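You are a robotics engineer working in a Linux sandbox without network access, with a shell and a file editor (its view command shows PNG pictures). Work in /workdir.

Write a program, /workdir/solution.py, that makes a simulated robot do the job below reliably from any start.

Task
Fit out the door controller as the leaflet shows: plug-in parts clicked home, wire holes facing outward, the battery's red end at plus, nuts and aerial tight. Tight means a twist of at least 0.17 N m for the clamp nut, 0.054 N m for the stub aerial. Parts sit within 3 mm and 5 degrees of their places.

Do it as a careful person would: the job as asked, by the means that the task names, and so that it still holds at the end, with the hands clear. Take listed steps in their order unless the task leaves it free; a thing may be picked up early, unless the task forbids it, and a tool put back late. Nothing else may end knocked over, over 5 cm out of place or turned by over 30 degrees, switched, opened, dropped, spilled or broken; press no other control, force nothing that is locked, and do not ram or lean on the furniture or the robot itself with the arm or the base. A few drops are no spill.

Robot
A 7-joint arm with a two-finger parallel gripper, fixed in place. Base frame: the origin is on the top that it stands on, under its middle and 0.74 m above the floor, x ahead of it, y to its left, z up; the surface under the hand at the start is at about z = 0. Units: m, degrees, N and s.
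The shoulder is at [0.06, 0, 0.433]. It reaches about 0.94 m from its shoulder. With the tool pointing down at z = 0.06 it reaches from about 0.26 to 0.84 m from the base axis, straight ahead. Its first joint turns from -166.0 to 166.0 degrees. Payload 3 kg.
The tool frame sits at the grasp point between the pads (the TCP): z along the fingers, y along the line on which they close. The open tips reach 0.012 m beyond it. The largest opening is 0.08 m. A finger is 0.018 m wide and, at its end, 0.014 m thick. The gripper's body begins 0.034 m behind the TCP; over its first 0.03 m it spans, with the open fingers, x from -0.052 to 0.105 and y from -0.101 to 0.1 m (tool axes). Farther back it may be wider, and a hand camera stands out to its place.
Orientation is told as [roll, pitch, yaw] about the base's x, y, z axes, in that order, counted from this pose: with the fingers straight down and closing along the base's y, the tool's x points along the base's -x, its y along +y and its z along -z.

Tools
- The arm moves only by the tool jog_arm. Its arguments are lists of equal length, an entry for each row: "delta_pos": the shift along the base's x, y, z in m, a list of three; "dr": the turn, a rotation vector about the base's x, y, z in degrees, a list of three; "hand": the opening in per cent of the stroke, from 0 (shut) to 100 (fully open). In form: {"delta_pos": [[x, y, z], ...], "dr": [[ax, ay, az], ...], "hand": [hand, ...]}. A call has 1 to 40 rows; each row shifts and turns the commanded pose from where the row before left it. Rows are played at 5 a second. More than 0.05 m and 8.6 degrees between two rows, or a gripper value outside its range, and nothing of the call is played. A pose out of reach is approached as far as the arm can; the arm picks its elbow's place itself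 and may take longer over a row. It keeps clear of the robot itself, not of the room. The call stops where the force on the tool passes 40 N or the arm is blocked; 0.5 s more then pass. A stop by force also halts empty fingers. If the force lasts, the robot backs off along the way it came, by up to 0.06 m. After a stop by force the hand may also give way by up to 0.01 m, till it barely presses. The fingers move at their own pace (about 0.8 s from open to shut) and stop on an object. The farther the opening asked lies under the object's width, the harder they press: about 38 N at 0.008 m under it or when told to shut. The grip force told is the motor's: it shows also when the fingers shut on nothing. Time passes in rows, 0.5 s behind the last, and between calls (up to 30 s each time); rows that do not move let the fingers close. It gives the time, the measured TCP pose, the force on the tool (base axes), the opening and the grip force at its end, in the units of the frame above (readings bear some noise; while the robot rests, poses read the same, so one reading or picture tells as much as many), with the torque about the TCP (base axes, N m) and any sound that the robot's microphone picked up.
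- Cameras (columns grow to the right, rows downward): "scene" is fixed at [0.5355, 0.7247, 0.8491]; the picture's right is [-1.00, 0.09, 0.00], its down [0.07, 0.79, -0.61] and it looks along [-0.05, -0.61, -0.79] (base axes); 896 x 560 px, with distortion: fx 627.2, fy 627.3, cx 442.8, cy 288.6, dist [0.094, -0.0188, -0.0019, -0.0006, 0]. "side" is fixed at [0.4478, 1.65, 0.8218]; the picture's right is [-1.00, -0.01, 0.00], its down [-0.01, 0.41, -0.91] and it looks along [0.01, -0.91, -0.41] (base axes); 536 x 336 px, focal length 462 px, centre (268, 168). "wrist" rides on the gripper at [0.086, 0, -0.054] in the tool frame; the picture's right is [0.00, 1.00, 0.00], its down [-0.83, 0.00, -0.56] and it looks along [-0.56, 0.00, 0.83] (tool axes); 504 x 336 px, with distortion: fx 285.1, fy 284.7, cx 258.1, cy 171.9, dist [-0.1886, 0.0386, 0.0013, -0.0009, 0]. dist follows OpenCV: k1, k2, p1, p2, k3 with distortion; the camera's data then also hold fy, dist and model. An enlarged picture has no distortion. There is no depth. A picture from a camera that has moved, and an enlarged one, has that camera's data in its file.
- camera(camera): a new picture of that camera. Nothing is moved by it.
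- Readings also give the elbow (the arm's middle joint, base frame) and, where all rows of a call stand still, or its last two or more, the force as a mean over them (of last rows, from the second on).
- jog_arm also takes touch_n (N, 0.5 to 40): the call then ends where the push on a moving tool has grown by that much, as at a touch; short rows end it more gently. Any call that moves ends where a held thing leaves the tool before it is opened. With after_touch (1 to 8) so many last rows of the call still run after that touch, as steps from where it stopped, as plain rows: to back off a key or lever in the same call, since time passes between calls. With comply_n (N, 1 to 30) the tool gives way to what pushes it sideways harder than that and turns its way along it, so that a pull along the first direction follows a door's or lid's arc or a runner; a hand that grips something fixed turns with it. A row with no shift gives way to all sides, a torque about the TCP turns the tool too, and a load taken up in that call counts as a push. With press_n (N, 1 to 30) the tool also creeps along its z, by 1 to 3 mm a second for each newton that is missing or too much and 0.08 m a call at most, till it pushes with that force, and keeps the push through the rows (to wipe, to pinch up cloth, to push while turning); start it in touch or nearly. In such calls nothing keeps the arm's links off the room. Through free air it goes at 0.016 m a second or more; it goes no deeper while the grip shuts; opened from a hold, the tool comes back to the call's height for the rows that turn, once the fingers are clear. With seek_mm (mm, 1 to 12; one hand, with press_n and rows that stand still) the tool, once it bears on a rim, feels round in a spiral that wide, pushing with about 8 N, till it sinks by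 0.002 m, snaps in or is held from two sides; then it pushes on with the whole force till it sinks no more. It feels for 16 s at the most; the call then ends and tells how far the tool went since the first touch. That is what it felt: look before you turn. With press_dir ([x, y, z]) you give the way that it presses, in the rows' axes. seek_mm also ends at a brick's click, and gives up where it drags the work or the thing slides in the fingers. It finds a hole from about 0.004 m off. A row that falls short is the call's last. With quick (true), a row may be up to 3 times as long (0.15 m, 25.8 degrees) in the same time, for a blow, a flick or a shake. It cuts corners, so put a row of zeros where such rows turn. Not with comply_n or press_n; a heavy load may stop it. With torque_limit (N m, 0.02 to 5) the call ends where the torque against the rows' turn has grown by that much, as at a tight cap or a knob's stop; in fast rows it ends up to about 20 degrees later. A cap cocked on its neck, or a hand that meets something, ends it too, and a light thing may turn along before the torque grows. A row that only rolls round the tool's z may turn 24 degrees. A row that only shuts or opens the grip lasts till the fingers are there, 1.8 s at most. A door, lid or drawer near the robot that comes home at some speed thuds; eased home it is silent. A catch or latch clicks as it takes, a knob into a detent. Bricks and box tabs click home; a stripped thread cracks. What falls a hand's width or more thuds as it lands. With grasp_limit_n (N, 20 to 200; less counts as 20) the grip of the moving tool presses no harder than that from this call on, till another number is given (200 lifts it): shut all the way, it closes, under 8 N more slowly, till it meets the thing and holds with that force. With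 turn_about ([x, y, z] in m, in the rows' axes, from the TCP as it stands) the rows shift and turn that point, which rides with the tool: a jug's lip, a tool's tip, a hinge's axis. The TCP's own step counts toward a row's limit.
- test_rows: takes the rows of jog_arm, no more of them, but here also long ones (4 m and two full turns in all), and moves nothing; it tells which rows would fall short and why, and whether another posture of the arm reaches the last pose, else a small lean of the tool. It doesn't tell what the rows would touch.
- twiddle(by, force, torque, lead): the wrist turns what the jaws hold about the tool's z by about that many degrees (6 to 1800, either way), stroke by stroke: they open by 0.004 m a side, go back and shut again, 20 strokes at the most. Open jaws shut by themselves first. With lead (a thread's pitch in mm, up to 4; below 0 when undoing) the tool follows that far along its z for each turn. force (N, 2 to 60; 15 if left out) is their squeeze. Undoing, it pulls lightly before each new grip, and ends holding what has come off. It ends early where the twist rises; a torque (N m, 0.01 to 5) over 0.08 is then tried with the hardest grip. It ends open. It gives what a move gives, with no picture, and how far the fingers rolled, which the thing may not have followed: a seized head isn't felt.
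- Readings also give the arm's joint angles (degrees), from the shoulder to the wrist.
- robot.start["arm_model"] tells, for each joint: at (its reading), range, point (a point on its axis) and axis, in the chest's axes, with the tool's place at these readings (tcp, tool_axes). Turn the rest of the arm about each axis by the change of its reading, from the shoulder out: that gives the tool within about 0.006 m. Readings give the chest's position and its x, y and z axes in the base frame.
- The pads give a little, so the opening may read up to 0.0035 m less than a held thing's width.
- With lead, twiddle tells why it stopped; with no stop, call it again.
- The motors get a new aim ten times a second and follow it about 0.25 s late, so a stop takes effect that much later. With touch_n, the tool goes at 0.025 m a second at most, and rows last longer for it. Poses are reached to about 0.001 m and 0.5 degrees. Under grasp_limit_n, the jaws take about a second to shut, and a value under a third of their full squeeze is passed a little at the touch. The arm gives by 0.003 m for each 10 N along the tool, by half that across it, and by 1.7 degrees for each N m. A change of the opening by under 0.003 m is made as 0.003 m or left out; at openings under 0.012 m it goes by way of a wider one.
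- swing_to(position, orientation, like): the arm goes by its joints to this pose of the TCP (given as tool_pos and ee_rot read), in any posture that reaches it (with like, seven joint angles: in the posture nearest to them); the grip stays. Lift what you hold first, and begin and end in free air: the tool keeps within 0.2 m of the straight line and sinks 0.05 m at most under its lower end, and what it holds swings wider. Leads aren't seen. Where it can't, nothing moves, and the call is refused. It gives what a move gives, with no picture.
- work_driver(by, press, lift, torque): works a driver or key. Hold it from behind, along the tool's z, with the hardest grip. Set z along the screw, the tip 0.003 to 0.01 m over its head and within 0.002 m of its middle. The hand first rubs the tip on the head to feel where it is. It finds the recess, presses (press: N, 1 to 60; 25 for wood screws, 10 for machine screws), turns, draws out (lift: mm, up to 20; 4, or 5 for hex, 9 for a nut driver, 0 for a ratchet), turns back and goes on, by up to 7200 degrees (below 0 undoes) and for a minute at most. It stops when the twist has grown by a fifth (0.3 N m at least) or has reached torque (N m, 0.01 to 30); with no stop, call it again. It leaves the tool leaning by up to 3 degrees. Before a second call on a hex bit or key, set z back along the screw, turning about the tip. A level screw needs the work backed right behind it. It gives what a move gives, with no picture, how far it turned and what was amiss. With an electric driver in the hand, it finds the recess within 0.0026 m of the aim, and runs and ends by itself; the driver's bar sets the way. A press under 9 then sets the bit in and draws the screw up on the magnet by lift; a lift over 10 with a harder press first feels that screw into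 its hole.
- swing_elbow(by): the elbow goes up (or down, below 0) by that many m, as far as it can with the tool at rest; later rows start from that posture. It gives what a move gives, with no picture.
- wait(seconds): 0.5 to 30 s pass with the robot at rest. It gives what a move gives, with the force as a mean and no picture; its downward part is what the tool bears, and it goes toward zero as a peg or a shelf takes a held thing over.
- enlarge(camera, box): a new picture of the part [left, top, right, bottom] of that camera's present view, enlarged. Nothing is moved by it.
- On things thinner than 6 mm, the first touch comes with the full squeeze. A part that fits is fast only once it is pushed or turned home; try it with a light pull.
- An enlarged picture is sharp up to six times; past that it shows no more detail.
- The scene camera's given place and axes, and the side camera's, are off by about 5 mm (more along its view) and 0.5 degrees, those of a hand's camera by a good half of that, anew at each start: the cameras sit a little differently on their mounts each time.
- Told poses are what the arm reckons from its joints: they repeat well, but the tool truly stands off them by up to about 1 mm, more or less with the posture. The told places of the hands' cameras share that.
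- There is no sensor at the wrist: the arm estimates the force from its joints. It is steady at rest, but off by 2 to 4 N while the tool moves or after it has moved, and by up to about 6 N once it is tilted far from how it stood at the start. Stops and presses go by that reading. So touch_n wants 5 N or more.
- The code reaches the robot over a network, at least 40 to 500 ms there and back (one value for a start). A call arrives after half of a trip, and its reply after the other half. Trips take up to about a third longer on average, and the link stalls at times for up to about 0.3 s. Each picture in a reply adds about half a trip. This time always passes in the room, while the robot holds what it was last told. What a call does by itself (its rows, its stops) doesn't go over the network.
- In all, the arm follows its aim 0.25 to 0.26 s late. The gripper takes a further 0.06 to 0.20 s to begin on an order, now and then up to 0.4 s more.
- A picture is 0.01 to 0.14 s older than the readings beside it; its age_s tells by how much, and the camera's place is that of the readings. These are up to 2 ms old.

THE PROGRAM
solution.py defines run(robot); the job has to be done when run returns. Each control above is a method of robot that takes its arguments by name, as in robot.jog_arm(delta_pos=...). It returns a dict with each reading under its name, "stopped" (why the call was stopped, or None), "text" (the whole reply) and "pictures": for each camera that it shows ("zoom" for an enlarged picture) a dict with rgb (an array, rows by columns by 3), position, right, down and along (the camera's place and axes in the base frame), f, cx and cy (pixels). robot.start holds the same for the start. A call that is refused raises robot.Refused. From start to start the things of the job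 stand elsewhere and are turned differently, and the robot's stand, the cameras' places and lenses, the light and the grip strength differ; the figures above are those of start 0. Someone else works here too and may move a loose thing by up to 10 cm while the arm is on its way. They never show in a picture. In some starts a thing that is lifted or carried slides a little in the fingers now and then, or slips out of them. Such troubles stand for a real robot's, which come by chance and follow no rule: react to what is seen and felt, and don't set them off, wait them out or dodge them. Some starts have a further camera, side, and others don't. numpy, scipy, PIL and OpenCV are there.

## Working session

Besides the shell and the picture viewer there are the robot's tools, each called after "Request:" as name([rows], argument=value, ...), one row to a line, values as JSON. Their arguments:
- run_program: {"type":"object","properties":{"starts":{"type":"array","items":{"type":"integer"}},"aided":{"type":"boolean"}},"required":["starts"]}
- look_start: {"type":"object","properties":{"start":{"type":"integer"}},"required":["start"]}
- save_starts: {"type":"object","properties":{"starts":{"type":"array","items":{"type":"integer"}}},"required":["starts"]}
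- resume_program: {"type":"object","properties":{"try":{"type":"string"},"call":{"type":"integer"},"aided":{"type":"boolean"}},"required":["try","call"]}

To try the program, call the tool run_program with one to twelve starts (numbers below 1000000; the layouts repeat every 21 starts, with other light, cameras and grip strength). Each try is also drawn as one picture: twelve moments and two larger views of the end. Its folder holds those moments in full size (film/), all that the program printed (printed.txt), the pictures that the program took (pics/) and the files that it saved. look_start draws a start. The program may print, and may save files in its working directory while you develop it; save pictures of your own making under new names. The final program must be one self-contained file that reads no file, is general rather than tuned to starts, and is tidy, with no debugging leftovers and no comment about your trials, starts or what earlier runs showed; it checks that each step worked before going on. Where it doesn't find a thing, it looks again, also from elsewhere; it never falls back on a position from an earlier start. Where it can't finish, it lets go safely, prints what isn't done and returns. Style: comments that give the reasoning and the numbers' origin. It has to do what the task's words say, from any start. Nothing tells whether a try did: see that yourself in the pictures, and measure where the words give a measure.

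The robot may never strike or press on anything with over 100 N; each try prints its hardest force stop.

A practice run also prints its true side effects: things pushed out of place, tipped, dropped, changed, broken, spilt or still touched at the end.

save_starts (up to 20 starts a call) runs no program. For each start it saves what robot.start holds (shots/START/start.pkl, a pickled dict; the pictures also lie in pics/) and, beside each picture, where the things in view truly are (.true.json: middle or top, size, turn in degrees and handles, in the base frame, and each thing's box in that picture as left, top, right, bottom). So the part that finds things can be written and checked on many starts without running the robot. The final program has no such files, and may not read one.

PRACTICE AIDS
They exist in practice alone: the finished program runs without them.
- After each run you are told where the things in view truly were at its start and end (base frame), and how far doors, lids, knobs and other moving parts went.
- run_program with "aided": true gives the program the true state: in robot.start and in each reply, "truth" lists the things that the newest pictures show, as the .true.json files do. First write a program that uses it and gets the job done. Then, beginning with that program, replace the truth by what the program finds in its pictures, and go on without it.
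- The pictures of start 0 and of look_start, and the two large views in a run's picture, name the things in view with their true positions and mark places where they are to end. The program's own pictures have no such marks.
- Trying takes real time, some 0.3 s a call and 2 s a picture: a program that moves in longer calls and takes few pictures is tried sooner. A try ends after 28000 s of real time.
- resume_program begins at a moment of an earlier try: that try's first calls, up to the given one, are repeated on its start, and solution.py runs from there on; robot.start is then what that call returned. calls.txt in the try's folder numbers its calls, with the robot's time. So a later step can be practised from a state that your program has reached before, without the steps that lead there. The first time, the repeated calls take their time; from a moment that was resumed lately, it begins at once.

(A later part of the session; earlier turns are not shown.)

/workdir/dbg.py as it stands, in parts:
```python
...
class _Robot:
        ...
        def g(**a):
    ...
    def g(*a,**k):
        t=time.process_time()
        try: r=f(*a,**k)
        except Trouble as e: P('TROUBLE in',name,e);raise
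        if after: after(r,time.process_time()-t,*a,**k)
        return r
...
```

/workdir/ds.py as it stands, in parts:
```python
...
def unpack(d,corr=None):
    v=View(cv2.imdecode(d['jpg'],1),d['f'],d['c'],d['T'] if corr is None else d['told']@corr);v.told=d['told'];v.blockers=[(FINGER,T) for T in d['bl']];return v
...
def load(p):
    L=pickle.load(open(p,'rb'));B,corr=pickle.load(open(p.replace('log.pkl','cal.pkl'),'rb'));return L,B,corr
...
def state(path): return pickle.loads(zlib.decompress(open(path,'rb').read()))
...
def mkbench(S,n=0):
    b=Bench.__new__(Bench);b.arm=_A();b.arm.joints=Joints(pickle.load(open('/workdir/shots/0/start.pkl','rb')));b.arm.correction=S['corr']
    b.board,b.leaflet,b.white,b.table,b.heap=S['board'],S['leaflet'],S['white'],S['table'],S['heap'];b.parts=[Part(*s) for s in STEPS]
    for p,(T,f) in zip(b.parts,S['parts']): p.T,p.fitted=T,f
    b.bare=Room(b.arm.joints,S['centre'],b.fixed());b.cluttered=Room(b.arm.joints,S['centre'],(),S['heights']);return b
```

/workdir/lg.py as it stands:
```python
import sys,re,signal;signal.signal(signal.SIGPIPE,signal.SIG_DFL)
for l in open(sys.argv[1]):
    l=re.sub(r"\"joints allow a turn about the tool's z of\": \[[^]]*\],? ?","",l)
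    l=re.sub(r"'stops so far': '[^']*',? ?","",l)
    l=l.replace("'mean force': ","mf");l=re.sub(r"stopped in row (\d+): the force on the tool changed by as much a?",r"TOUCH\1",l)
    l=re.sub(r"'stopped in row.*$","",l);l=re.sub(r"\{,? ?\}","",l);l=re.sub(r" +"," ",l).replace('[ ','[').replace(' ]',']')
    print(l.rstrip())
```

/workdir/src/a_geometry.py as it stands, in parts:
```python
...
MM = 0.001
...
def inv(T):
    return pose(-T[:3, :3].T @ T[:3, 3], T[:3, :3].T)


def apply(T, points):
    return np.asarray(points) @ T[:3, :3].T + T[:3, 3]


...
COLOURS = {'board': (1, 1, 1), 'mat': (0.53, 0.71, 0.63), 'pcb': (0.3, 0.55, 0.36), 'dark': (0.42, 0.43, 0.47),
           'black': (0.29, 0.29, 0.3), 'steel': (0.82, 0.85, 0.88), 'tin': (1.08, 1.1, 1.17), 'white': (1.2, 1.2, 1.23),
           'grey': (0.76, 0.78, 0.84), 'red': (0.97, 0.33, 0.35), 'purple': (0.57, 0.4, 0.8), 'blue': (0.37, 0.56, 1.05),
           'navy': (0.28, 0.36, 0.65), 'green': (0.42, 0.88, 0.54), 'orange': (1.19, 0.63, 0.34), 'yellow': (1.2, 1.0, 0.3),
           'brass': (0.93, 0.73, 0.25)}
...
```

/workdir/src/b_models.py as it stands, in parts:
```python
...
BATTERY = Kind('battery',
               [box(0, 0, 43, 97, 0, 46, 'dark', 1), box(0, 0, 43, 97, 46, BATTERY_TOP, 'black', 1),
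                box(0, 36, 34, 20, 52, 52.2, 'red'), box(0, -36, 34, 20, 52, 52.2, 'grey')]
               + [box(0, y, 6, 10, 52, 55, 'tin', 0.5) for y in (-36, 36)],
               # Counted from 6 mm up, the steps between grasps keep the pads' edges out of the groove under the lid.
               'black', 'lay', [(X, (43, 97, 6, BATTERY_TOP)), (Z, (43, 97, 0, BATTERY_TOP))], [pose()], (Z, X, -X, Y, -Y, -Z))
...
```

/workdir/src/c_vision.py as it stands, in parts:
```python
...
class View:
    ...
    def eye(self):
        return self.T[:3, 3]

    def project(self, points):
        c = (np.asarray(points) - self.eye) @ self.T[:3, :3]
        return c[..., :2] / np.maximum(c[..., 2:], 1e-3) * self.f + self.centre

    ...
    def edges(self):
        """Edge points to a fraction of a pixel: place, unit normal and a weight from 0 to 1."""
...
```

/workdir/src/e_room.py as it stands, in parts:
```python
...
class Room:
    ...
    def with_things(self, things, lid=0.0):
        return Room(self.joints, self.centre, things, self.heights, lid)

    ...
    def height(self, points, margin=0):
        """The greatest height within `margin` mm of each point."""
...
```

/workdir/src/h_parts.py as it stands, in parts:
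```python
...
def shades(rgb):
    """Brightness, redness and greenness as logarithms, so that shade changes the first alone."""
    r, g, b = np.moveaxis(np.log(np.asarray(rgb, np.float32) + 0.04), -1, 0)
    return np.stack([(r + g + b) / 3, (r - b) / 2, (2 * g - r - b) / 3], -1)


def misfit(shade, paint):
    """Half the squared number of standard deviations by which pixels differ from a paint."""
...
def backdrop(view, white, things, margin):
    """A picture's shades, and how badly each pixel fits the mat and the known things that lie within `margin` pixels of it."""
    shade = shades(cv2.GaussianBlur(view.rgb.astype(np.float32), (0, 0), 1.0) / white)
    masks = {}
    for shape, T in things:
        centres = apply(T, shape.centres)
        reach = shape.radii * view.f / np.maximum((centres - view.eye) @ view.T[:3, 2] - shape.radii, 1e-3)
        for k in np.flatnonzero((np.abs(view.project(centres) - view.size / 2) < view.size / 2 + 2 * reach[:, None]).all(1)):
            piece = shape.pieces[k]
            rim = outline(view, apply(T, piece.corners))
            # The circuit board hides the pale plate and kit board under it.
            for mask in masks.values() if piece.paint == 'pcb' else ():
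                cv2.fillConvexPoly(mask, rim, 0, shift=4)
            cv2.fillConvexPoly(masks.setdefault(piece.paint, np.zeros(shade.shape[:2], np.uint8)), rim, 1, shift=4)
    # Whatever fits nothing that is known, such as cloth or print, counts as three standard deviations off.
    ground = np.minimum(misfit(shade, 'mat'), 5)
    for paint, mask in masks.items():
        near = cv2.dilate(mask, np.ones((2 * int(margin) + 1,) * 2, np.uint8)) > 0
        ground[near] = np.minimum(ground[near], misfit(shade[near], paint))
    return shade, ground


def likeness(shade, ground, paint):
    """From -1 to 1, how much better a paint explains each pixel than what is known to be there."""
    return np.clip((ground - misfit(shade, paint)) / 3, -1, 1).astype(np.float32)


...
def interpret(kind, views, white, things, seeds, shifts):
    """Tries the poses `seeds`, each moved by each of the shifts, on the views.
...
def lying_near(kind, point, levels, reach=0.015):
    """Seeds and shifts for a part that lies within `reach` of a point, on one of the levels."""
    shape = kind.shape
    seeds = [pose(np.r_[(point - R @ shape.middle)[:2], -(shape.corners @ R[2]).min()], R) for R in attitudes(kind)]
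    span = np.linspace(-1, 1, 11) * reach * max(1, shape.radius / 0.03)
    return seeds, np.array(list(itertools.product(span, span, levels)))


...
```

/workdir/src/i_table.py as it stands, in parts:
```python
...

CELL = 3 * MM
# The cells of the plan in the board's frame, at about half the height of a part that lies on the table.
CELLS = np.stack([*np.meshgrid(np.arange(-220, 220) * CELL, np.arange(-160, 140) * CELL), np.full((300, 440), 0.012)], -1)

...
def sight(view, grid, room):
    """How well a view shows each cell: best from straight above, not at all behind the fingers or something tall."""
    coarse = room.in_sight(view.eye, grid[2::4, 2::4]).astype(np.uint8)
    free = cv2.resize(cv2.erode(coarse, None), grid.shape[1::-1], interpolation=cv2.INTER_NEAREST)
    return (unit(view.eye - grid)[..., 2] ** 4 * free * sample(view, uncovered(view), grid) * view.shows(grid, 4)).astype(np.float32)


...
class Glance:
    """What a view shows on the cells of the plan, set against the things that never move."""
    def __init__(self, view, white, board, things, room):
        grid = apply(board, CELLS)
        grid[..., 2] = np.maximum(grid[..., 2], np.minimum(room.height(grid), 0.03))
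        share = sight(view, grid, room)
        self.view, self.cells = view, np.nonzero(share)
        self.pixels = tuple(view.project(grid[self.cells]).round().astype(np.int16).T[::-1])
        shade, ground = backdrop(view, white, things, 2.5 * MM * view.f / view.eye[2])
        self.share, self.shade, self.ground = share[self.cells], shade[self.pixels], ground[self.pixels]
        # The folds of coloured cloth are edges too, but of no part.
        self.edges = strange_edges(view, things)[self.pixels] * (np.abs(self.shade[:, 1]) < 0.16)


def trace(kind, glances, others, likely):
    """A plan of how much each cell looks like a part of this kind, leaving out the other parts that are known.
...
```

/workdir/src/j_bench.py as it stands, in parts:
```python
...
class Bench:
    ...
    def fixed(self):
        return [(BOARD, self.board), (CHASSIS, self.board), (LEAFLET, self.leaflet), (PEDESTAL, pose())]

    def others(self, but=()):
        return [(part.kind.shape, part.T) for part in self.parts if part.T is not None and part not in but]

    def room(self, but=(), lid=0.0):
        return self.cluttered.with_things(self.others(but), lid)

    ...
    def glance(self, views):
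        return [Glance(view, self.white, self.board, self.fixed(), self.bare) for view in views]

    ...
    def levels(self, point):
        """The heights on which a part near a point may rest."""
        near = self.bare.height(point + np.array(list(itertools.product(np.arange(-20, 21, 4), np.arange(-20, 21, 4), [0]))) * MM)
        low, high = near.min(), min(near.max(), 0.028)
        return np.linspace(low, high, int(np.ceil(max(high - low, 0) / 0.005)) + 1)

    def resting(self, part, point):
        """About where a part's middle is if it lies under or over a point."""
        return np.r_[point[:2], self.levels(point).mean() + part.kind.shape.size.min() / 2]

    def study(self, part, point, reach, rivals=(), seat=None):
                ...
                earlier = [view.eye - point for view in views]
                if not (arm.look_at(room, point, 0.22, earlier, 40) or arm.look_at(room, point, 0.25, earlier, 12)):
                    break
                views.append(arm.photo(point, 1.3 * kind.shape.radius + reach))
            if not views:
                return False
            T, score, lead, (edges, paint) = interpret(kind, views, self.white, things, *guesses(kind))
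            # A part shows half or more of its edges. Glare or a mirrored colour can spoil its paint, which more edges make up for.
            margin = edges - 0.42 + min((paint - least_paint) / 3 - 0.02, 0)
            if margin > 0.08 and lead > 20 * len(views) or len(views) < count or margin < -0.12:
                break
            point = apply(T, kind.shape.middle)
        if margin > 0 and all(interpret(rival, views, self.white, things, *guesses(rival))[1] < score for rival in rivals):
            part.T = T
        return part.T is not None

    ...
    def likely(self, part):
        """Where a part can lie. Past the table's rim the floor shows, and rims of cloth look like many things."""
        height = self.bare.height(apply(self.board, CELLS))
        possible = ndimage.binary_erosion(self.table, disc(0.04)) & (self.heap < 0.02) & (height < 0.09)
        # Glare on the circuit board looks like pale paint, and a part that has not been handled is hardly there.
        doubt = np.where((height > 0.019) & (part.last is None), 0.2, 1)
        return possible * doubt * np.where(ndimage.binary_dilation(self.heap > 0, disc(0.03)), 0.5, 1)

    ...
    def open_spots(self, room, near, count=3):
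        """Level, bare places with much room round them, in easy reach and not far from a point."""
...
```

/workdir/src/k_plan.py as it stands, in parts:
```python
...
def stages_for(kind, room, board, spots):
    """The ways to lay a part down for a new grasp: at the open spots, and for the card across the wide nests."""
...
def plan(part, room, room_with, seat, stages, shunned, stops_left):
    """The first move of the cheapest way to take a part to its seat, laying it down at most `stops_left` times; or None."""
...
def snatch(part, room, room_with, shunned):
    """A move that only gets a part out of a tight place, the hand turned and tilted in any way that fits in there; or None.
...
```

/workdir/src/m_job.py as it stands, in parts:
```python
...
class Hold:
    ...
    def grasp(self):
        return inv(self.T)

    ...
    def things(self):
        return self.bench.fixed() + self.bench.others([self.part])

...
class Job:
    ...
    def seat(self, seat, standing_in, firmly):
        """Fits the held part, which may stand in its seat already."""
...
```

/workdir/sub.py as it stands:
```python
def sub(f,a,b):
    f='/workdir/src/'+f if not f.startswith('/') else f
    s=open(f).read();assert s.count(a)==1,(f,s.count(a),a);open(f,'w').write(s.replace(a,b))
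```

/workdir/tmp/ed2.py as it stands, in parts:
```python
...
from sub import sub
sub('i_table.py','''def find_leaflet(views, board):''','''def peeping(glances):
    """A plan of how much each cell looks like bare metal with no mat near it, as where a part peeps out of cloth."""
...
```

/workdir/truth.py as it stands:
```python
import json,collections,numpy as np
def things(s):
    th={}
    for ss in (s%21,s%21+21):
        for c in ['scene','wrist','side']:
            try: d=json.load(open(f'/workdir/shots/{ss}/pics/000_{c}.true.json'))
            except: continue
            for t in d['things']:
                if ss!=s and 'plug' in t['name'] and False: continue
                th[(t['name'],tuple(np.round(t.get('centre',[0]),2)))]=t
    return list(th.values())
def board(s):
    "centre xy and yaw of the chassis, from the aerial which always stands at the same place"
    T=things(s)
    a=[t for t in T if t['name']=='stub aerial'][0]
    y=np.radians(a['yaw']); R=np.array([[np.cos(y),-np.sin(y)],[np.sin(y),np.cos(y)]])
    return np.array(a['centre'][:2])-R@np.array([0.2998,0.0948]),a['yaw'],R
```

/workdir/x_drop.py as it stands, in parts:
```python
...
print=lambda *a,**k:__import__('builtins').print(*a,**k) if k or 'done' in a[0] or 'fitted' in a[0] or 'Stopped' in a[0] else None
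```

```bash
cd /workdir && sed -n 75,82p src/b_models.py; python3 lg.py runs/025_start4/out.txt | grep -E "interpret|look_over|DROP|TROUBLE" | awk '$1>=1940 && $1<=1970' | cut -c1-130; grep -n "levels\|\.resting\|\.glance(\|likely(" src/*.py dbg.py | cut -c1-170; cat > t82.py <<'E'
from ds import *
import sys
np.set_printoptions(precision=3,suppress=True,linewidth=200)
C=[(1,'d342',11,(.498,-.122,.069)),(11,'d388',13,(.177,-.221,.082)),(13,'d337',11,(.163,-.282,.046)),(6,'d256',8,(.304,.093,.032)),(6,'d325',11,(.302,-.045,.069)),(9,'d341',11,(.273,-.142,.074)),(6,'d355',14,(.298,.084,.046)),(13,'d371',14,(.249,-.196,.027)),(4,None,13,(.36,-.007,.072))]
ims=[]
for s,n,k,true in C:
    d=f'runs/025_start{s}';b=mkbench(state(d+f'/state{k:02d}.pkz'));part=b.parts[k];part.T=None
    f=glob.glob(f'{d}/{n}_lookover.pkl')[0] if n else [x for x in sorted(glob.glob(d+'/d*_lookover.pkl')) if int(x.split('/d')[1][:3])>470][0]
    p=pickle.load(open(f,'rb'));V=[unpack(v) for v in p['views']];part.last=p['point']
    t=time.time();gl=b.glance(V);grid=apply(b.board,CELLS)
    pl=trace(part.kind,gl,b.loose([part]) if hasattr(b,'loose') else b.others([part]),b.likely(part));out=[]
    im=cv2.applyColorMap((pl*1000).clip(0,255).astype(np.uint8),cv2.COLORMAP_JET)[110:210,160:290].copy()
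    c=((apply(inv(b.board),np.array(true))-CELLS[0,0])[:2]/CELL).astype(int)-[160,110];cv2.circle(im,c.tolist(),3,(255,255,255),1);ims.append(cv2.resize(im[::-1],None,fx=3,fy=3,interpolation=0))
    for _ in range(3):
        pt=b.resting(part,grid.reshape(-1,3)[pl.argmax()]);out.append((round(float(pl.max()),2),((pt-true)*1e3).round().astype(int).tolist(),len(b.levels(pt))));pl*=np.linalg.norm((grid-pt)[...,:2],axis=-1)>0.012+0.4*part.kind.shape.radius
    print(s,part.kind.name,out,round(time.time()-t,1))
cv2.imwrite('v/m1.png',np.vstack([np.hstack(ims[i:i+3]) for i in (0,3,6)]))
E
OMP_NUM_THREADS=1 python3 t82.py
```

```text
         (GREEN_PLUG, (-81, -56, PCB_TOP), 7.8), (ORANGE_PLUG, (-122.5, -56, PCB_TOP), 7.8),
         (RELAY, (-114, -8, PCB_TOP), 6.6), (RELAY, (-68, -8, PCB_TOP), 6.6),
         (RADIO, (-43, 50, PCB_TOP), 7.8), (CARD, (-105, 50, PCB_TOP), 7.7),
         (BATTERY, (90, 0, PLATE_TOP), 14.0), (CLAMP, (90, 0, PLATE_TOP + BATTERY_TOP), 20.0),
         (NUT, (55, 0, 74.0), 10.0), (NUT, (125, 0, 74.0), 10.0), (AERIAL, (17, 52, 25.7), 7.3)]


def chassis_pieces():
1940 2911 DROP clamp nut [3. 35. -0.]
1940 2911 TROUBLE in seat dropped
1950 2920 look_over d477 [371.1 0.1 26.78]
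1955 2926 interpret d478 clamp nut 2 score 238 lead 48 [0.06 0.93] [331.8 -423.7 7.8] up [0. 0. 1.] 1.0
1960 2934 interpret d479 clamp nut 2 score 175 lead 0 [0.16 0.73] [377. -496.8 7.] up [0.58 -0.03 0.82] 1.1
1965 2940 interpret d480 clamp nut 2 score 242 lead 34 [0.09 0.94] [327.8 -357.9 12.2] up [-0.23 -0.09 0.97] 1.1
1969 2947 interpret d481 clamp nut 2 score 0 lead 0 [0. 0.] [395.8 -28.9 42.5] up [-0.07 0.99 -0.09] 1.0
src/h_parts.py:210:def lying_near(kind, point, levels, reach=0.015):
src/h_parts.py:211:    """Seeds and shifts for a part that lies within `reach` of a point, on one of the levels."""
src/h_parts.py:215:    return seeds, np.array(list(itertools.product(span, span, levels)))
src/j_bench.py:44:        self.glances = self.glance(views)
src/j_bench.py:155:    def levels(self, point):
src/j_bench.py:163:        return np.r_[point[:2], self.levels(point).mean() + part.kind.shape.size.min() / 2]
src/j_bench.py:177:                return lying_near(sort, point, self.levels(point), reach)
src/j_bench.py:207:    def likely(self, part):
src/j_bench.py:218:        plan = trace(part.kind, glances, self.others([part]), self.likely(part))
src/j_bench.py:227:            point = self.resting(part, grid.reshape(-1, 3)[plan.argmax()])
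src/j_bench.py:245:        return self.glance(self.arm.quarters()) if there else []
src/j_bench.py:261:            point = self.resting(part, part.last)
src/j_bench.py:264:        return any(self.search(part, self.glance(self.survey(self.transit(), shift)), 6) for shift in (0.0, 0.06))
1 battery clamp [(0.28, [-136, 112, -41], 3), (0.26, [-89, 74, -41], 3), (0.17, [-106, 99, -41], 3)] 0.7
11 clamp nut [(0.0, [188, 862, -74], 1), (0.0, [188, 862, -74], 1), (0.0, [188, 862, -74], 1)] 0.1
13 battery clamp [(0.17, [405, 158, -41], 1), (0.16, [-13, -18, -32], 2), (0.1, [420, 555, -41], 1)] 0.7
6 radio module [(0.14, [177, -254, -9], 7), (0.12, [174, -197, -9], 7), (0.12, [-22, -614, -23], 1)] 0.6
6 battery clamp [(0.17, [8, 88, -44], 1), (0.11, [-47, 658, -64], 1), (0.1, [133, 655, -64], 1)] 0.6
9 battery clamp [(0.24, [-21, 179, -46], 3), (0.12, [-27, 209, -49], 5), (0.11, [-27, 149, -45], 3)] 0.6
6 stub aerial [(0.21, [-8, 7, -16], 3), (0.1, [192, -60, -25], 7), (0.1, [-79, -425, -35], 3)] 0.6
13 stub aerial [(0.19, [-2, 2, 0], 5), (0.15, [-104, -104, -11], 2), (0.11, [22, -8, 0], 5)] 0.6
4 clamp nut [(0.16, [-17, -405, -64], 1), (0.16, [-5, -494, -64], 1), (0.16, [-34, -329, -60], 3)] 0.6
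```

```bash
cd /workdir && python3 - <<'E'
from sub import sub
sub('j_bench.py',"""    def room(self, but=(), lid=0.0):""","""    def loose(self, but=()):
        return self.others([part for part in self.parts if part.fitted or part in but])

    def fitted(self):
        return self.others([part for part in self.parts if not part.fitted])

    def ground(self):
        \"\"\"All that a loose part can have come to lie on.\"\"\"
        return self.bare.with_things(self.fitted())

    def room(self, but=(), lid=0.0):""")
sub('j_bench.py',"""        return [Glance(view, self.white, self.board, self.fixed(), self.bare) for view in views]""",
"""        things, ground = self.fixed() + self.fitted(), self.ground()
        return [Glance(view, self.white, self.board, things, ground) for view in views]""")
sub('j_bench.py',"""        near = self.bare.height(point + np.array(list(itertools.product(np.arange(-20, 21, 4), np.arange(-20, 21, 4), [0]))) * MM)
        low, high = near.min(), min(near.max(), 0.028)
        return np.linspace(low, high, int(np.ceil(max(high - low, 0) / 0.005)) + 1)
""","""        near = self.ground().height(point + np.array(list(itertools.product(np.arange(-20, 21, 4), np.arange(-20, 21, 4), [0]))) * MM)
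        # It may lean on a socket, 28 mm high, or lie on top of a fitted part.
        low, high = near.min(), min(near.max(), 0.028)
        tops, counts = np.unique(np.round(near[(near > 0.03) & (near < TALLEST)] / 0.003) * 0.003, return_counts=True)
        return np.r_[np.linspace(low, max(low, high), int(np.ceil(max(high - low, 0) / 0.005)) + 1), tops[counts > 6]]
""")
sub('j_bench.py',"""        return np.r_[point[:2], self.levels(point).mean() + part.kind.shape.size.min() / 2]""",
"""        height = self.ground().height(point, 2)
        return np.r_[point[:2], (height if 0.03 < height < TALLEST else np.median(self.levels(point))) + part.kind.shape.size.min() / 2]""")
sub('j_bench.py',"""trace(part.kind, glances, self.others([part]), self.likely(part))""","""trace(part.kind, glances, self.loose([part]), self.likely(part))""")
sub('i_table.py',"""        grid[..., 2] = np.maximum(grid[..., 2], np.minimum(room.height(grid), 0.03))""","""        grid[..., 2] = np.clip(room.height(grid), grid[..., 2], TALLEST)""")
sub('i_table.py',"""CELL = 3 * MM
""","""CELL = 3 * MM
TALLEST = 0.076  # the clamp's top is the highest place that a part can lie on
""")
sub('h_parts.py',"""            # The circuit board hides the pale plate and kit board under it.
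            for mask in masks.values() if piece.paint == 'pcb' else ():""","""            # Circuit board and battery hide the pale plate and kit board under them.
            for mask in masks.values() if piece.paint == 'pcb' or piece is BATTERY.shape.pieces[0] else ():""")
E
OMP_NUM_THREADS=1 python3 t82.py
```

```text
1 battery clamp [(0.25, [-85, 78, -40], 3), (0.14, [8, -7, 0], 6), (0.13, [-340, 57, -50], 7)] 0.8
11 clamp nut [(0.0, [188, 862, -74], 1), (0.0, [188, 862, -74], 1), (0.0, [188, 862, -74], 1)] 0.2
13 battery clamp [(0.17, [405, 158, -41], 1), (0.16, [-13, -18, -32], 2), (0.11, [10, 6, -21], 7)] 0.7
6 radio module [(0.14, [177, -254, -9], 7), (0.12, [174, -197, -9], 7), (0.12, [-22, -614, -23], 1)] 0.6
6 battery clamp [(0.17, [2, -5, 0], 6), (0.11, [8, 91, -44], 1), (0.11, [-47, 658, -64], 1)] 0.7
9 battery clamp [(0.09, [-21, 164, -41], 5), (0.08, [213, 370, -69], 1), (0.06, [-1, -4, -5], 6)] 0.7
6 stub aerial [(0.22, [-5, 7, -13], 4), (0.12, [195, -60, -4], 11), (0.1, [-79, -425, -35], 3)] 0.7
13 stub aerial [(0.19, [-2, 2, 0], 5), (0.16, [-104, -104, -11], 2), (0.11, [117, -138, 12], 9)] 0.7
4 clamp nut [(0.2, [263, -79, -9], 12), (0.19, [278, -64, -8], 11), (0.16, [-17, -405, -64], 1)] 0.7
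```

View /workdir/v/m1.png

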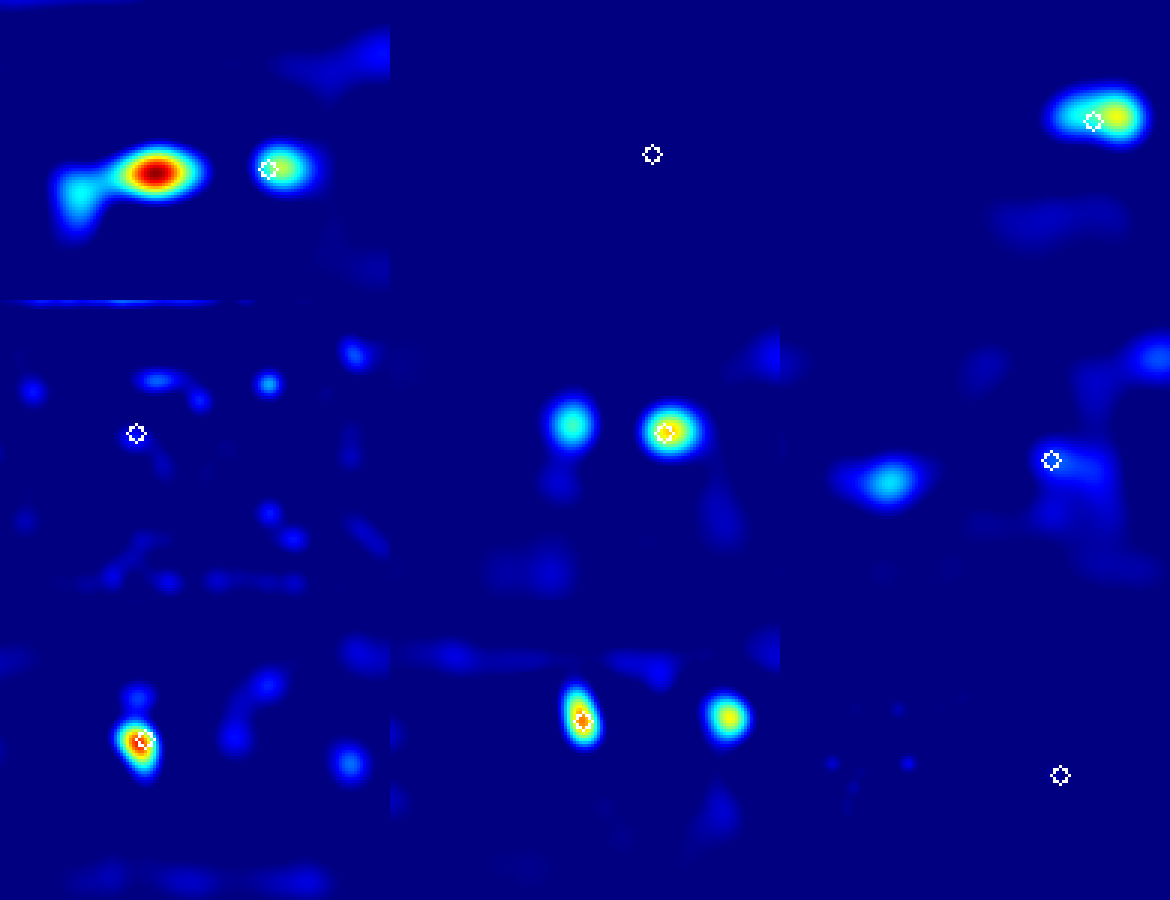

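```bash
cd /workdir && cat > t83.py <<'E'
from ds import *
ims=[]
for s,n,k,true in [(4,'d477',13,(.36,-.007,.072)),(6,'d256',8,(.304,.093,.032))]:
    d=f'runs/025_start{s}';b=mkbench(state(d+f'/state{k:02d}.pkz'));part=b.parts[k];part.T=None
    p=pickle.load(open(f'{d}/{n}_lookover.pkl','rb'));V=[unpack(v) for v in p['views']]
    print([(q.kind.name,q.fitted,q.T is not None) for q in b.parts[8:]])
    v=min(V,key=lambda v:np.abs(v.project(np.array(true))-v.size/2).max());sh,g=backdrop(v,b.white,b.fixed()+b.fitted(),2.5*MM*v.f/v.eye[2])
    u=v.project(np.array(true)).astype(int);print(u,sh[u[1],u[0]+8],g[u[1],u[0]+8],misfit(sh,part.kind.paint)[u[1],u[0]+8],shades(COLOURS[part.kind.paint]))
    im=v.rgb[:,:,::-1].copy();cv2.circle(im,u.tolist(),25,(255,0,255),1)
    ims.append(np.hstack([im,cv2.applyColorMap((127+127*likeness(sh,g,part.kind.paint)).astype(np.uint8),cv2.COLORMAP_JET)]))
cv2.imwrite('v/m1.png',np.vstack(ims))
E
OMP_NUM_THREADS=1 python3 t83.py
```

```text
[('radio module', True, True), ('speech card', True, True), ('battery', True, True), ('battery clamp', True, True), ('clamp nut', False, True), ('clamp nut', False, False), ('stub aerial', False, True)]Traceback (most recent call last):
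  File "/workdir/t83.py", line 8, in <module>
    u=v.project(np.array(true)).astype(int);print(u,sh[u[1],u[0]+8],g[u[1],u[0]+8],misfit(sh,part.kind.paint)[u[1],u[0]+8],shades(COLOURS[part.kind.paint]))
                                                    ~~^^^^^^^^^^^^^
IndexError: index 351 is out of bounds for axis 0 with size 332
```

View /workdir/v/m1.png

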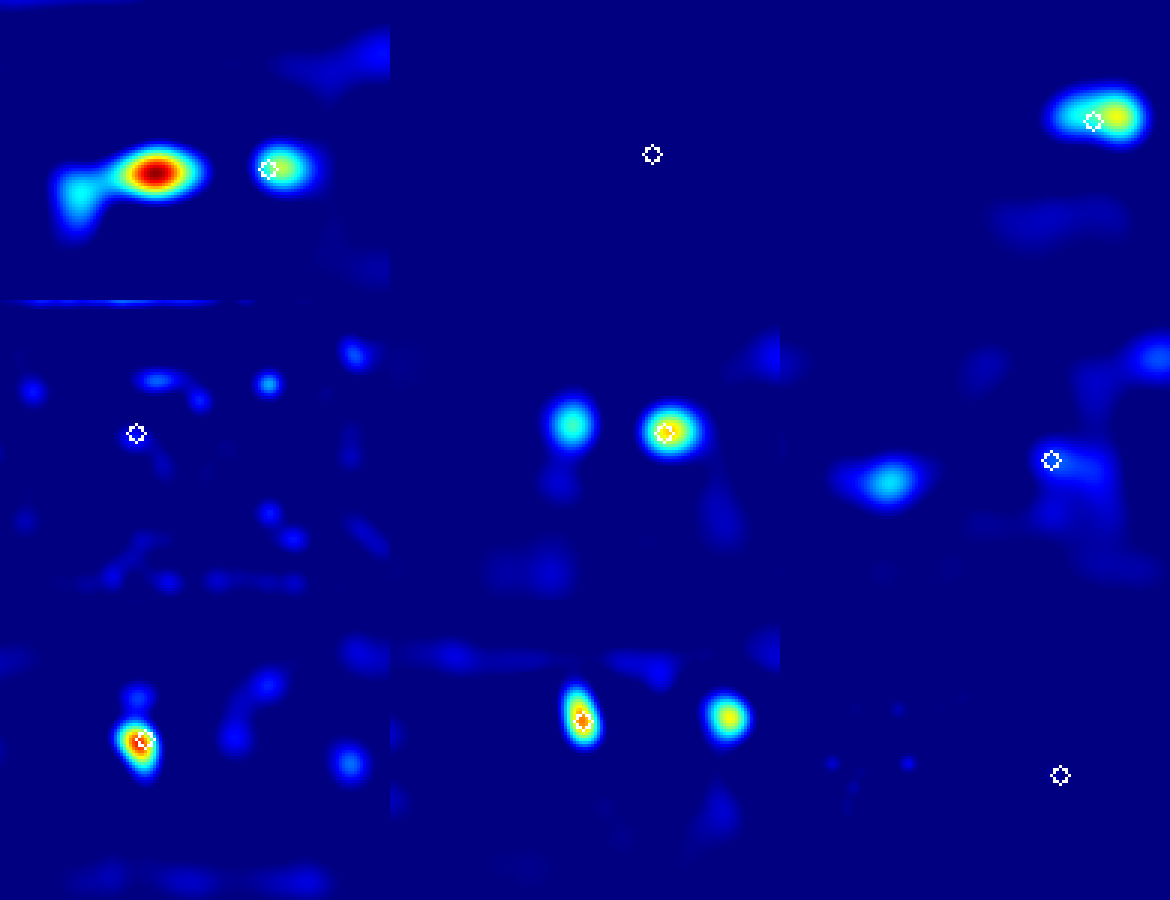

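```bash
cd /workdir && sed -i 's|np.abs(v.project(np.array(true))-v.size/2).max()|np.abs(v.project(np.array(true))/v.size-.5).max()|' t83.py && OMP_NUM_THREADS=1 python3 t83.py
```

```text
[('radio module', True, True), ('speech card', True, True), ('battery', True, True), ('battery clamp', True, True), ('clamp nut', False, True), ('clamp nut', False, False), ('stub aerial', False, True)]
[446  65] [-0.5513497   0.5789375   0.23518682] 5.0 1.8289135 [-0.50989944  0.6037076   0.24853472]
[('radio module', False, False), ('speech card', False, True), ('battery', False, True), ('battery clamp', False, True), ('clamp nut', False, True), ('clamp nut', False, True), ('stub aerial', False, True)]
[64 85] [-0.8080607  -0.02536961 -0.0177022 ] 2.9161894 2.6819189 [ 0.14499241 -0.0386458  -0.01396416]
```

View /workdir/v/m1.png

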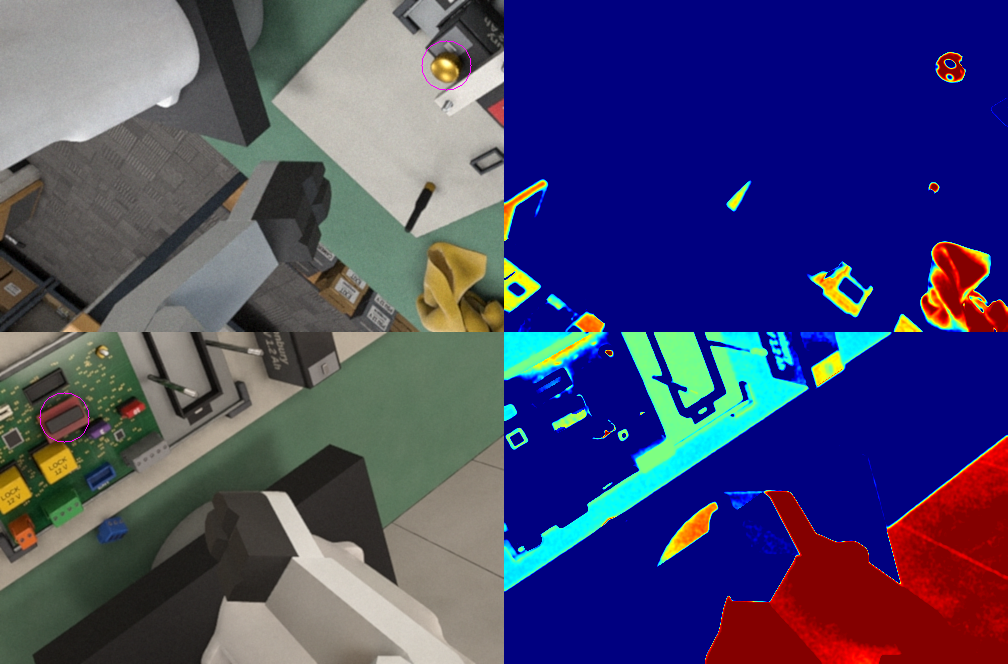

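```bash
cd /workdir && python3 - <<'E'
from sub import sub
sub('i_table.py',"""interpolation=cv2.INTER_NEAREST)
    return (unit""","""interpolation=cv2.INTER_NEAREST) | (grid[..., 2] > 0.05)
    return (unit""")
sub('j_bench.py',"""(self.heap < 0.02) & (height < 0.09)""","""(self.heap < 0.02) & (ndimage.minimum_filter(height, 5) < 0.03)""")
sub('j_bench.py',"""        \"\"\"Where a part can lie. Past the table's rim the floor shows, and rims of cloth look like many things.\"\"\"""",
"""        \"\"\"Where a part can lie. Past the table's rim the floor shows, the leaflet is steep, and rims of cloth look like many things.\"\"\"""")
E
OMP_NUM_THREADS=1 python3 t82.py; cat > t84.py <<'E'
from ds import *
np.set_printoptions(precision=3,suppress=True,linewidth=200)
C=[(1,'d341',11,(.498,-.122,.069)),(11,'d387',13,(.177,-.221,.082)),(13,'d336',11,(.163,-.282,.046)),(6,'d324',11,(.302,-.045,.069)),(9,'d340',11,(.273,-.142,.074)),(6,'d357',14,(.298,.084,.046)),(13,'d374',14,(.249,-.196,.027))]
for s,n,k,true in C:
    d=f'runs/025_start{s}';b=mkbench(state(d+f'/state{k:02d}.pkz'));part=b.parts[k];part.T=None
    p=pickle.load(open(glob.glob(f'{d}/{n}_*.pkl')[0],'rb'));V=[unpack(v) for v in p['views']];things=b.fixed()+b.others([part])
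    pt=b.resting(part,np.array(true)+[.004,-.005,0]);t=time.time()
    r=interpret(part.kind,V,b.white,things,*lying_near(part.kind,pt,b.levels(pt),.015 if k<14 else .027));print(s,part.kind.name,((apply(r[0],part.kind.shape.middle)-true)*1e3).round(1),r[0][2,:3],np.round(r[1:3]),r[3],round(time.time()-t,1),b.levels(pt),pt[2].round(3))
    part.T=r[0];room,rw,seat=b.room([part]),b.room(),b.board@part.seat
    for f in (lambda:plan(part,room,rw,seat,stages_for(part.kind,room,b.board,b.open_spots(room,seat[:3,3])),[],3),lambda:snatch(part,room,rw,[])):
        t=time.time();m=f();print('     ',m and (round(m.width*1e3),round(m.opening*1e3),m.grasp[:3,3]*1e3,m.hand[2,:3],m.seats),round(time.time()-t,1))
        if m: break
E
OMP_NUM_THREADS=1 python3 t84.py
```

```text
1 battery clamp [(0.25, [-85, 78, -40], 3), (0.21, [6, -5, 0], 6), (0.13, [-340, 57, -50], 7)] 0.8
11 clamp nut [(0.0, [188, 862, -74], 1), (0.0, [188, 862, -74], 1), (0.0, [188, 862, -74], 1)] 0.2
13 battery clamp [(0.17, [405, 158, -41], 1), (0.15, [-13, -18, -32], 2), (0.11, [10, 6, -21], 7)] 0.6
6 radio module [(0.14, [177, -254, -9], 7), (0.12, [174, -197, -9], 7), (0.12, [-22, -614, -23], 1)] 0.6
6 battery clamp [(0.26, [-1, 1, 0], 3), (0.11, [-47, 658, -64], 1), (0.1, [8, 94, -44], 1)] 0.5
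9 battery clamp [(0.13, [-1, -4, -5], 6), (0.09, [-21, 164, -41], 5), (0.08, [213, 370, -69], 1)] 0.6
6 stub aerial [(0.22, [-5, 7, -13], 4), (0.1, [192, -60, -13], 12), (0.1, [-79, -425, -35], 3)] 0.6
13 stub aerial [(0.19, [-2, 2, 0], 5), (0.16, [-104, -104, -11], 2), (0.11, [22, -8, 0], 5)] 0.8
4 clamp nut [(0.34, [2, -9, 0], 7), (0.16, [-17, -405, -64], 1), (0.16, [-5, -494, -64], 1)] 0.6
1 battery clamp [-1.8  0.6 -1.2] [0.099 0.012 0.995] [822. 566.] [0.638 0.467] 0.9 [0.012 0.016 0.02  0.024 0.028 0.063] 0.069
      (20, 28, array([12.   ,  0.   , 15.143]), array([-0.099,  0.012, -0.995]), True) 1.6
11 clamp nut [ 2.6 -1.1 -0.6] [-0.632  0.76   0.148] [-7.  1.] [ 0.361 -0.093] 0.9 [0.012 0.016 0.02  0.024 0.028 0.063 0.075] 0.082
      (23, 31, array([ 0.   ,  6.954, 22.771]), array([ 0.026,  0.   , -1.   ]), False) 6.1
13 battery clamp [-0.8 -3.2 -9.6] [ 0.608 -0.167  0.776] [78. 86.] [0.449 0.048] 1.1 [0.007 0.012 0.016 0.02  0.024 0.028] 0.023
      (20, 28, array([-6.261,  0.   , 17.989]), array([ 0.673,  0.167, -0.72 ]), True) 1.6
6 battery clamp [ 0.7 -0.3 -1.7] [0.007 0.014 1.   ] [1052.  887.] [0.81  0.615] 0.9 [0.012 0.016 0.02  0.024 0.028 0.063] 0.069
      (20, 28, array([ 0.,  0., 18.]), array([-0.007,  0.014, -1.   ]), True) 0.9
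9 battery clamp [-1.   0.6 -0.3] [-0.001  1.    -0.008] [728. 230.] [0.85  0.379] 1.2 [0.012 0.016 0.02  0.024 0.028 0.063] 0.069
      None 1.0
      (10, 26, array([-0.01 ,  9.   ,  4.928]), array([ 0.,  0., -1.]), False) 2.5
6 stub aerial [ -5.2   1.3 -10.3] [ 0.006  0.992 -0.123] [-65.  24.] [0.164 0.057] 1.8 [0.019 0.023 0.027] 0.03
      None 1.6
      (14, 30, array([ 0.054,  6.653, 19.636]), array([ 0.259,  0.   , -0.966]), False) 3.6
13 stub aerial [-0.  -0.2 -0.9] [0.166 0.986 0.002] [620. 495.] [0.393 0.616] 2.4 [0.011 0.016 0.02  0.024 0.028] 0.027
      (9, 17, array([ 0.   ,  9.954, 39.307]), array([ 0.172, -0.   , -0.985]), False) 1.4
```

```bash
cd /workdir && python3 - <<'E'
from sub import sub
sub('j_bench.py',"""        \"\"\"The heights on which a part near a point may rest.\"\"\"""","""        \"\"\"The heights on which a part near a point may rest, or to which it may be propped up.\"\"\"""")
sub('j_bench.py',"""        # It may lean on a socket, 28 mm high, or lie on top of a fitted part.
        low, high = near.min(), min(near.max(), 0.028)
        tops, counts = np.unique(np.round(near[(near > 0.03) & (near < TALLEST)] / 0.003) * 0.003, return_counts=True)
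        return np.r_[np.linspace(low, max(low, high), int(np.ceil(max(high - low, 0) / 0.005)) + 1), tops[counts > 6]]
""","""        low, high = near.min(), near.max(where=near < TALLEST, initial=near.min())
        return np.linspace(low, high, int(np.ceil((high - low) / 0.005)) + 1)
""")
sub('j_bench.py',"""else np.median(self.levels(point)))""","""else min(self.levels(point).mean(), 0.024))""")
sub('j_bench.py',"""            margin = edges - 0.42 + min((paint - least_paint) / 3 - 0.02, 0)
""","""            # One that has fallen may lie in deep shade, where clear paint has to make up for some edges.
            margin = edges - 0.42 + min((paint - least_paint) / 3 - 0.02, 0) + 0.06 * (part.last is not None and paint > 0.5)
""")
E
OMP_NUM_THREADS=1 python3 t84.py | grep -v "^  " | cut -c1-130; for c in "4 1457 1600" "4 2137 2300" "5 1504 1620" "11 1633 1660" "14 1333 1440" "6 603 660"; do set -- $c; echo "== $c"; python3 lg.py runs/025_start$1/out.txt | grep -E "interpret|PLAN|DROP|TROUBLE|DRAG|STUCK" | awk -v a=$2 -v b=$3 '$1>=a && $1<=b' | cut -c1-130 | tail -8; done; ls runs/025_start{4,5,6,11,14}/{tight,stuck}* 2>/dev/null | cut -c15- | tr '\n' ' '
```

```text
1 battery clamp [-6.7  4.9 -1.6] [-0.028  0.003  1.   ] [695. 190.] [0.521 0.42 ] 1.3 [0.012 0.016 0.021 0.025 0.03  0.035 0.039 0
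11 clamp nut [-0.1 -0.8  2.6] [ 0.031 -0.041 -0.999] [53. 53.] [ 0.346 -0.599] 1.1 [0.012 0.017 0.022 0.027 0.031 0.036 0.041 0.04
13 battery clamp [-10.3  -4.   16.2] [0.217 0.056 0.974] [-4.  6.] [0.348 0.029] 0.8 [0.007 0.012 0.017 0.021 0.026 0.031 0.036 0.
6 battery clamp [ 0.9  2.2 -0.9] [-0.085  0.019  0.996] [875. 338.] [0.587 0.613] 1.3 [0.012 0.017 0.022 0.027 0.032 0.037 0.042 0
9 battery clamp [-1.   0.6 -0.3] [-0.001  1.    -0.008] [728. 252.] [0.85  0.379] 1.1 [0.012 0.017 0.021 0.026 0.031 0.036 0.04  0
6 stub aerial [ -5.2   1.3 -10.3] [ 0.006  0.992 -0.123] [-65.  24.] [0.164 0.057] 1.7 [0.019 0.023 0.027] 0.03
13 stub aerial [-0.  -0.2 -0.9] [0.161 0.987 0.002] [618. 509.] [0.391 0.614] 2.2 [0.011 0.016 0.02  0.024 0.028 0.032] 0.029
== 4 1457 1600
1556 2222 interpret d395 clamp nut 4 score 595 lead 52 [0.64 0.57] [395.1 250.9 7.8] up [0. 0. -1.] 2.3
1556 2222 PLAN none clamp nut 4.9
1556 2222 PLAN clamp nut up [0. 0. -1.] width 24.0 40 at [0. 0. -0.3] lean 0 SNATCH 4.9
1578 2263 interpret d398 clamp nut 2 score 295 lead 35 [0.64 0.52] [394.8 251.4 7.8] up [0. 0. -1.] 1.0
1580 2266 interpret d399 clamp nut 3 score 460 lead 43 [0.65 0.57] [394.6 251.3 7.8] up [-0. -0. -1.] 1.6
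1582 2269 interpret d400 clamp nut 4 score 633 lead 64 [0.63 0.61] [394.7 251.2 7.8] up [-0. -0. -1.] 2.1
1582 2269 PLAN none clamp nut 4.4
1582 2269 PLAN clamp nut up [-0. -0. -1.] width 24.0 40 at [-0. -0. -0.3] lean 0 SNATCH 5.0
== 4 2137 2300
2226 3214 interpret d509 stub aerial 3 score 507 lead 223 [0.52 0.57] [433.1 -4.7 27.6] up [-0.03 1. 0.07] 1.6
2226 3214 PLAN none stub aerial 0.3
2226 3214 PLAN stub aerial up [-0.03 1. 0.07] width 14.0 24 at [-0.4 8.6 9.5] lean 0 SNATCH 3.1
2241 3242 TROUBLE in put something is in the way of the part
2248 3252 TROUBLE in put something is in the way of the part
2265 3275 interpret d512 stub aerial 2 score 478 lead 423 [0.64 0.75] [288. 312.8 7.] up [0.18 0.98 -0.] 1.2
2268 3280 PLAN stub aerial up [0.18 0.98 -0.] width 9.2 17 at [0. 10.6 51.] lean -30 (60, 'stage [300. 331.] up [0. 0. 1.]') 0.9
2295 3321 interpret d519 stub aerial 2 score 505 lead 522 [0.76 0.75] [297.4 349.3 6.9] up [-0.13 0.99 0.] 1.0
== 5 1504 1620
1580 2545 PLAN none battery clamp 0.8
1580 2545 PLAN battery clamp up [0. 1. 0.] width 10.0 26 at [0. 5. 5.] lean 0 SNATCH 3.0
1600 2580 interpret d388 battery clamp 2 score 773 lead 603 [0.81 0.69] [106.2 411.7 10.] up [0. 1. 0.] 1.3
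1600 2580 PLAN none battery clamp 0.7
1600 2580 PLAN battery clamp up [0. 1. 0.] width 10.0 26 at [0. 5. 5.] lean 0 SNATCH 2.3
1620 2615 interpret d391 battery clamp 2 score 611 lead 559 [0.8 0.53] [106.5 410.9 9.3] up [0. 1. 0.03] 1.2
1620 2615 PLAN none battery clamp 0.8
1620 2615 PLAN battery clamp up [0. 1. 0.03] width 10.0 26 at [0. 7. 5.1] lean 0 SNATCH 3.0
== 11 1633 1660
1633 2944 DROP stub aerial [40. -15. -0.]
1633 2944 TROUBLE in seat dropped
1641 2957 interpret d407 stub aerial 2 score -411 lead 999 [0.17 -0.94] [265.7 -217.1 60.9] up [-0.02 0.1 0.99] 0.5
1651 2971 interpret d409 stub aerial 2 score 435 lead 307 [0.65 0.67] [307.2 -338.9 6.9] up [0.39 0.92 0.] 1.1
1651 2971 PLAN none stub aerial 0.3
1651 2971 PLAN none stub aerial 3.3
1651 2971 DRAG None 1.0
1651 2971 STUCK 5
== 14 1333 1440
1413 2026 interpret d374 battery clamp 3 score 891 lead 138 [0.16 0.6] [416.5 -630.9 2.2] up [0.16 0.28 0.95] 2.0
1417 2032 interpret d375 battery clamp 2 score -712 lead 53 [0.05 -0.7] [285. -521.6 14.3] up [0.04 0.97 -0.25] 1.1
1423 2043 interpret d376 battery clamp 2 score -43 lead 70 [0.13 -0.29] [757.1 32.5 20.5] up [-0.16 0.89 0.42] 0.9
1428 2049 interpret d377 battery clamp 2 score 152 lead 49 [0.78 -0.08] [668.5 -26. 7.6] up [-0. 0.23 0.97] 1.2
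1428 2049 PLAN none battery clamp 0.9
1428 2049 PLAN none battery clamp 2.9
1428 2049 DRAG None 0.8
1428 2049 STUCK 5
== 6 603 660
628 1085 PLAN none blue plug 0.2
628 1085 PLAN blue plug up [0.26 0.9 0.35] width 32.0 48 at [5.2 5.4 18.8] lean 30 SNATCH 7.1
639 1114 TROUBLE in take the fingers met something above the part
654 1136 interpret d142 blue plug 2 score 382 lead 113 [0.56 0.6] [158.6 99.2 9.9] up [-0.27 -0.9 0.35] 2.5
654 1136 PLAN none blue plug 0.2
654 1136 PLAN none blue plug 8.7
654 1136 DRAG None 0.9
654 1136 STUCK 10
11/stuck1651.pkz 11/stuck1664.pkz 11/stuck1677.pkz 11/tight1032.pkz 11/tight229.pkz 11/tight279.pkz 11/tight891.pkz 14/stuck1428.pkz 14/stuck1601.pkz 14/stuck1629.pkz 14/tight605.pkz 14/tight992.pkz 4/tight1480.pkz 4/tight1505.pkz 4/tight1530.pkz 4/tight1556.pkz 4/tight1582.pkz 4/tight1607.pkz 4/tight1631.pkz 4/tight1652.pkz 4/tight1673.pkz 4/tight1694.pkz 4/tight1719.pkz 4/tight1741.pkz 4/tight1766.pkz 4/tight1788.pkz 4/tight1809.pkz 4/tight185.pkz 4/tight2226.pkz 5/tight1070.pkz 5/tight1417.pkz 5/tight1454.pkz 5/tight1471.pkz 5/tight1518.pkz 5/tight1540.pkz 5/tight1560.pkz 5/tight1580.pkz 5/tight1600.pkz 5/tight1620.pkz 5/tight1640.pkz 5/tight1660.pkz 5/tight1680.pkz 5/tight1700.pkz 5/tight1720.pkz 5/tight1740.pkz 5/tight263.pkz 5/tight312.pkz 5/tight371.pkz 5/tight684.pkz 6/stuck1325.pkz 6/stuck654.pkz 6/stuck669.pkz 6/stuck686.pkz 6/tight1342.pkz 6/tight1365.pkz 6/tight359.pkz 6/tight628.pkz 6/tight814.pkz 
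```

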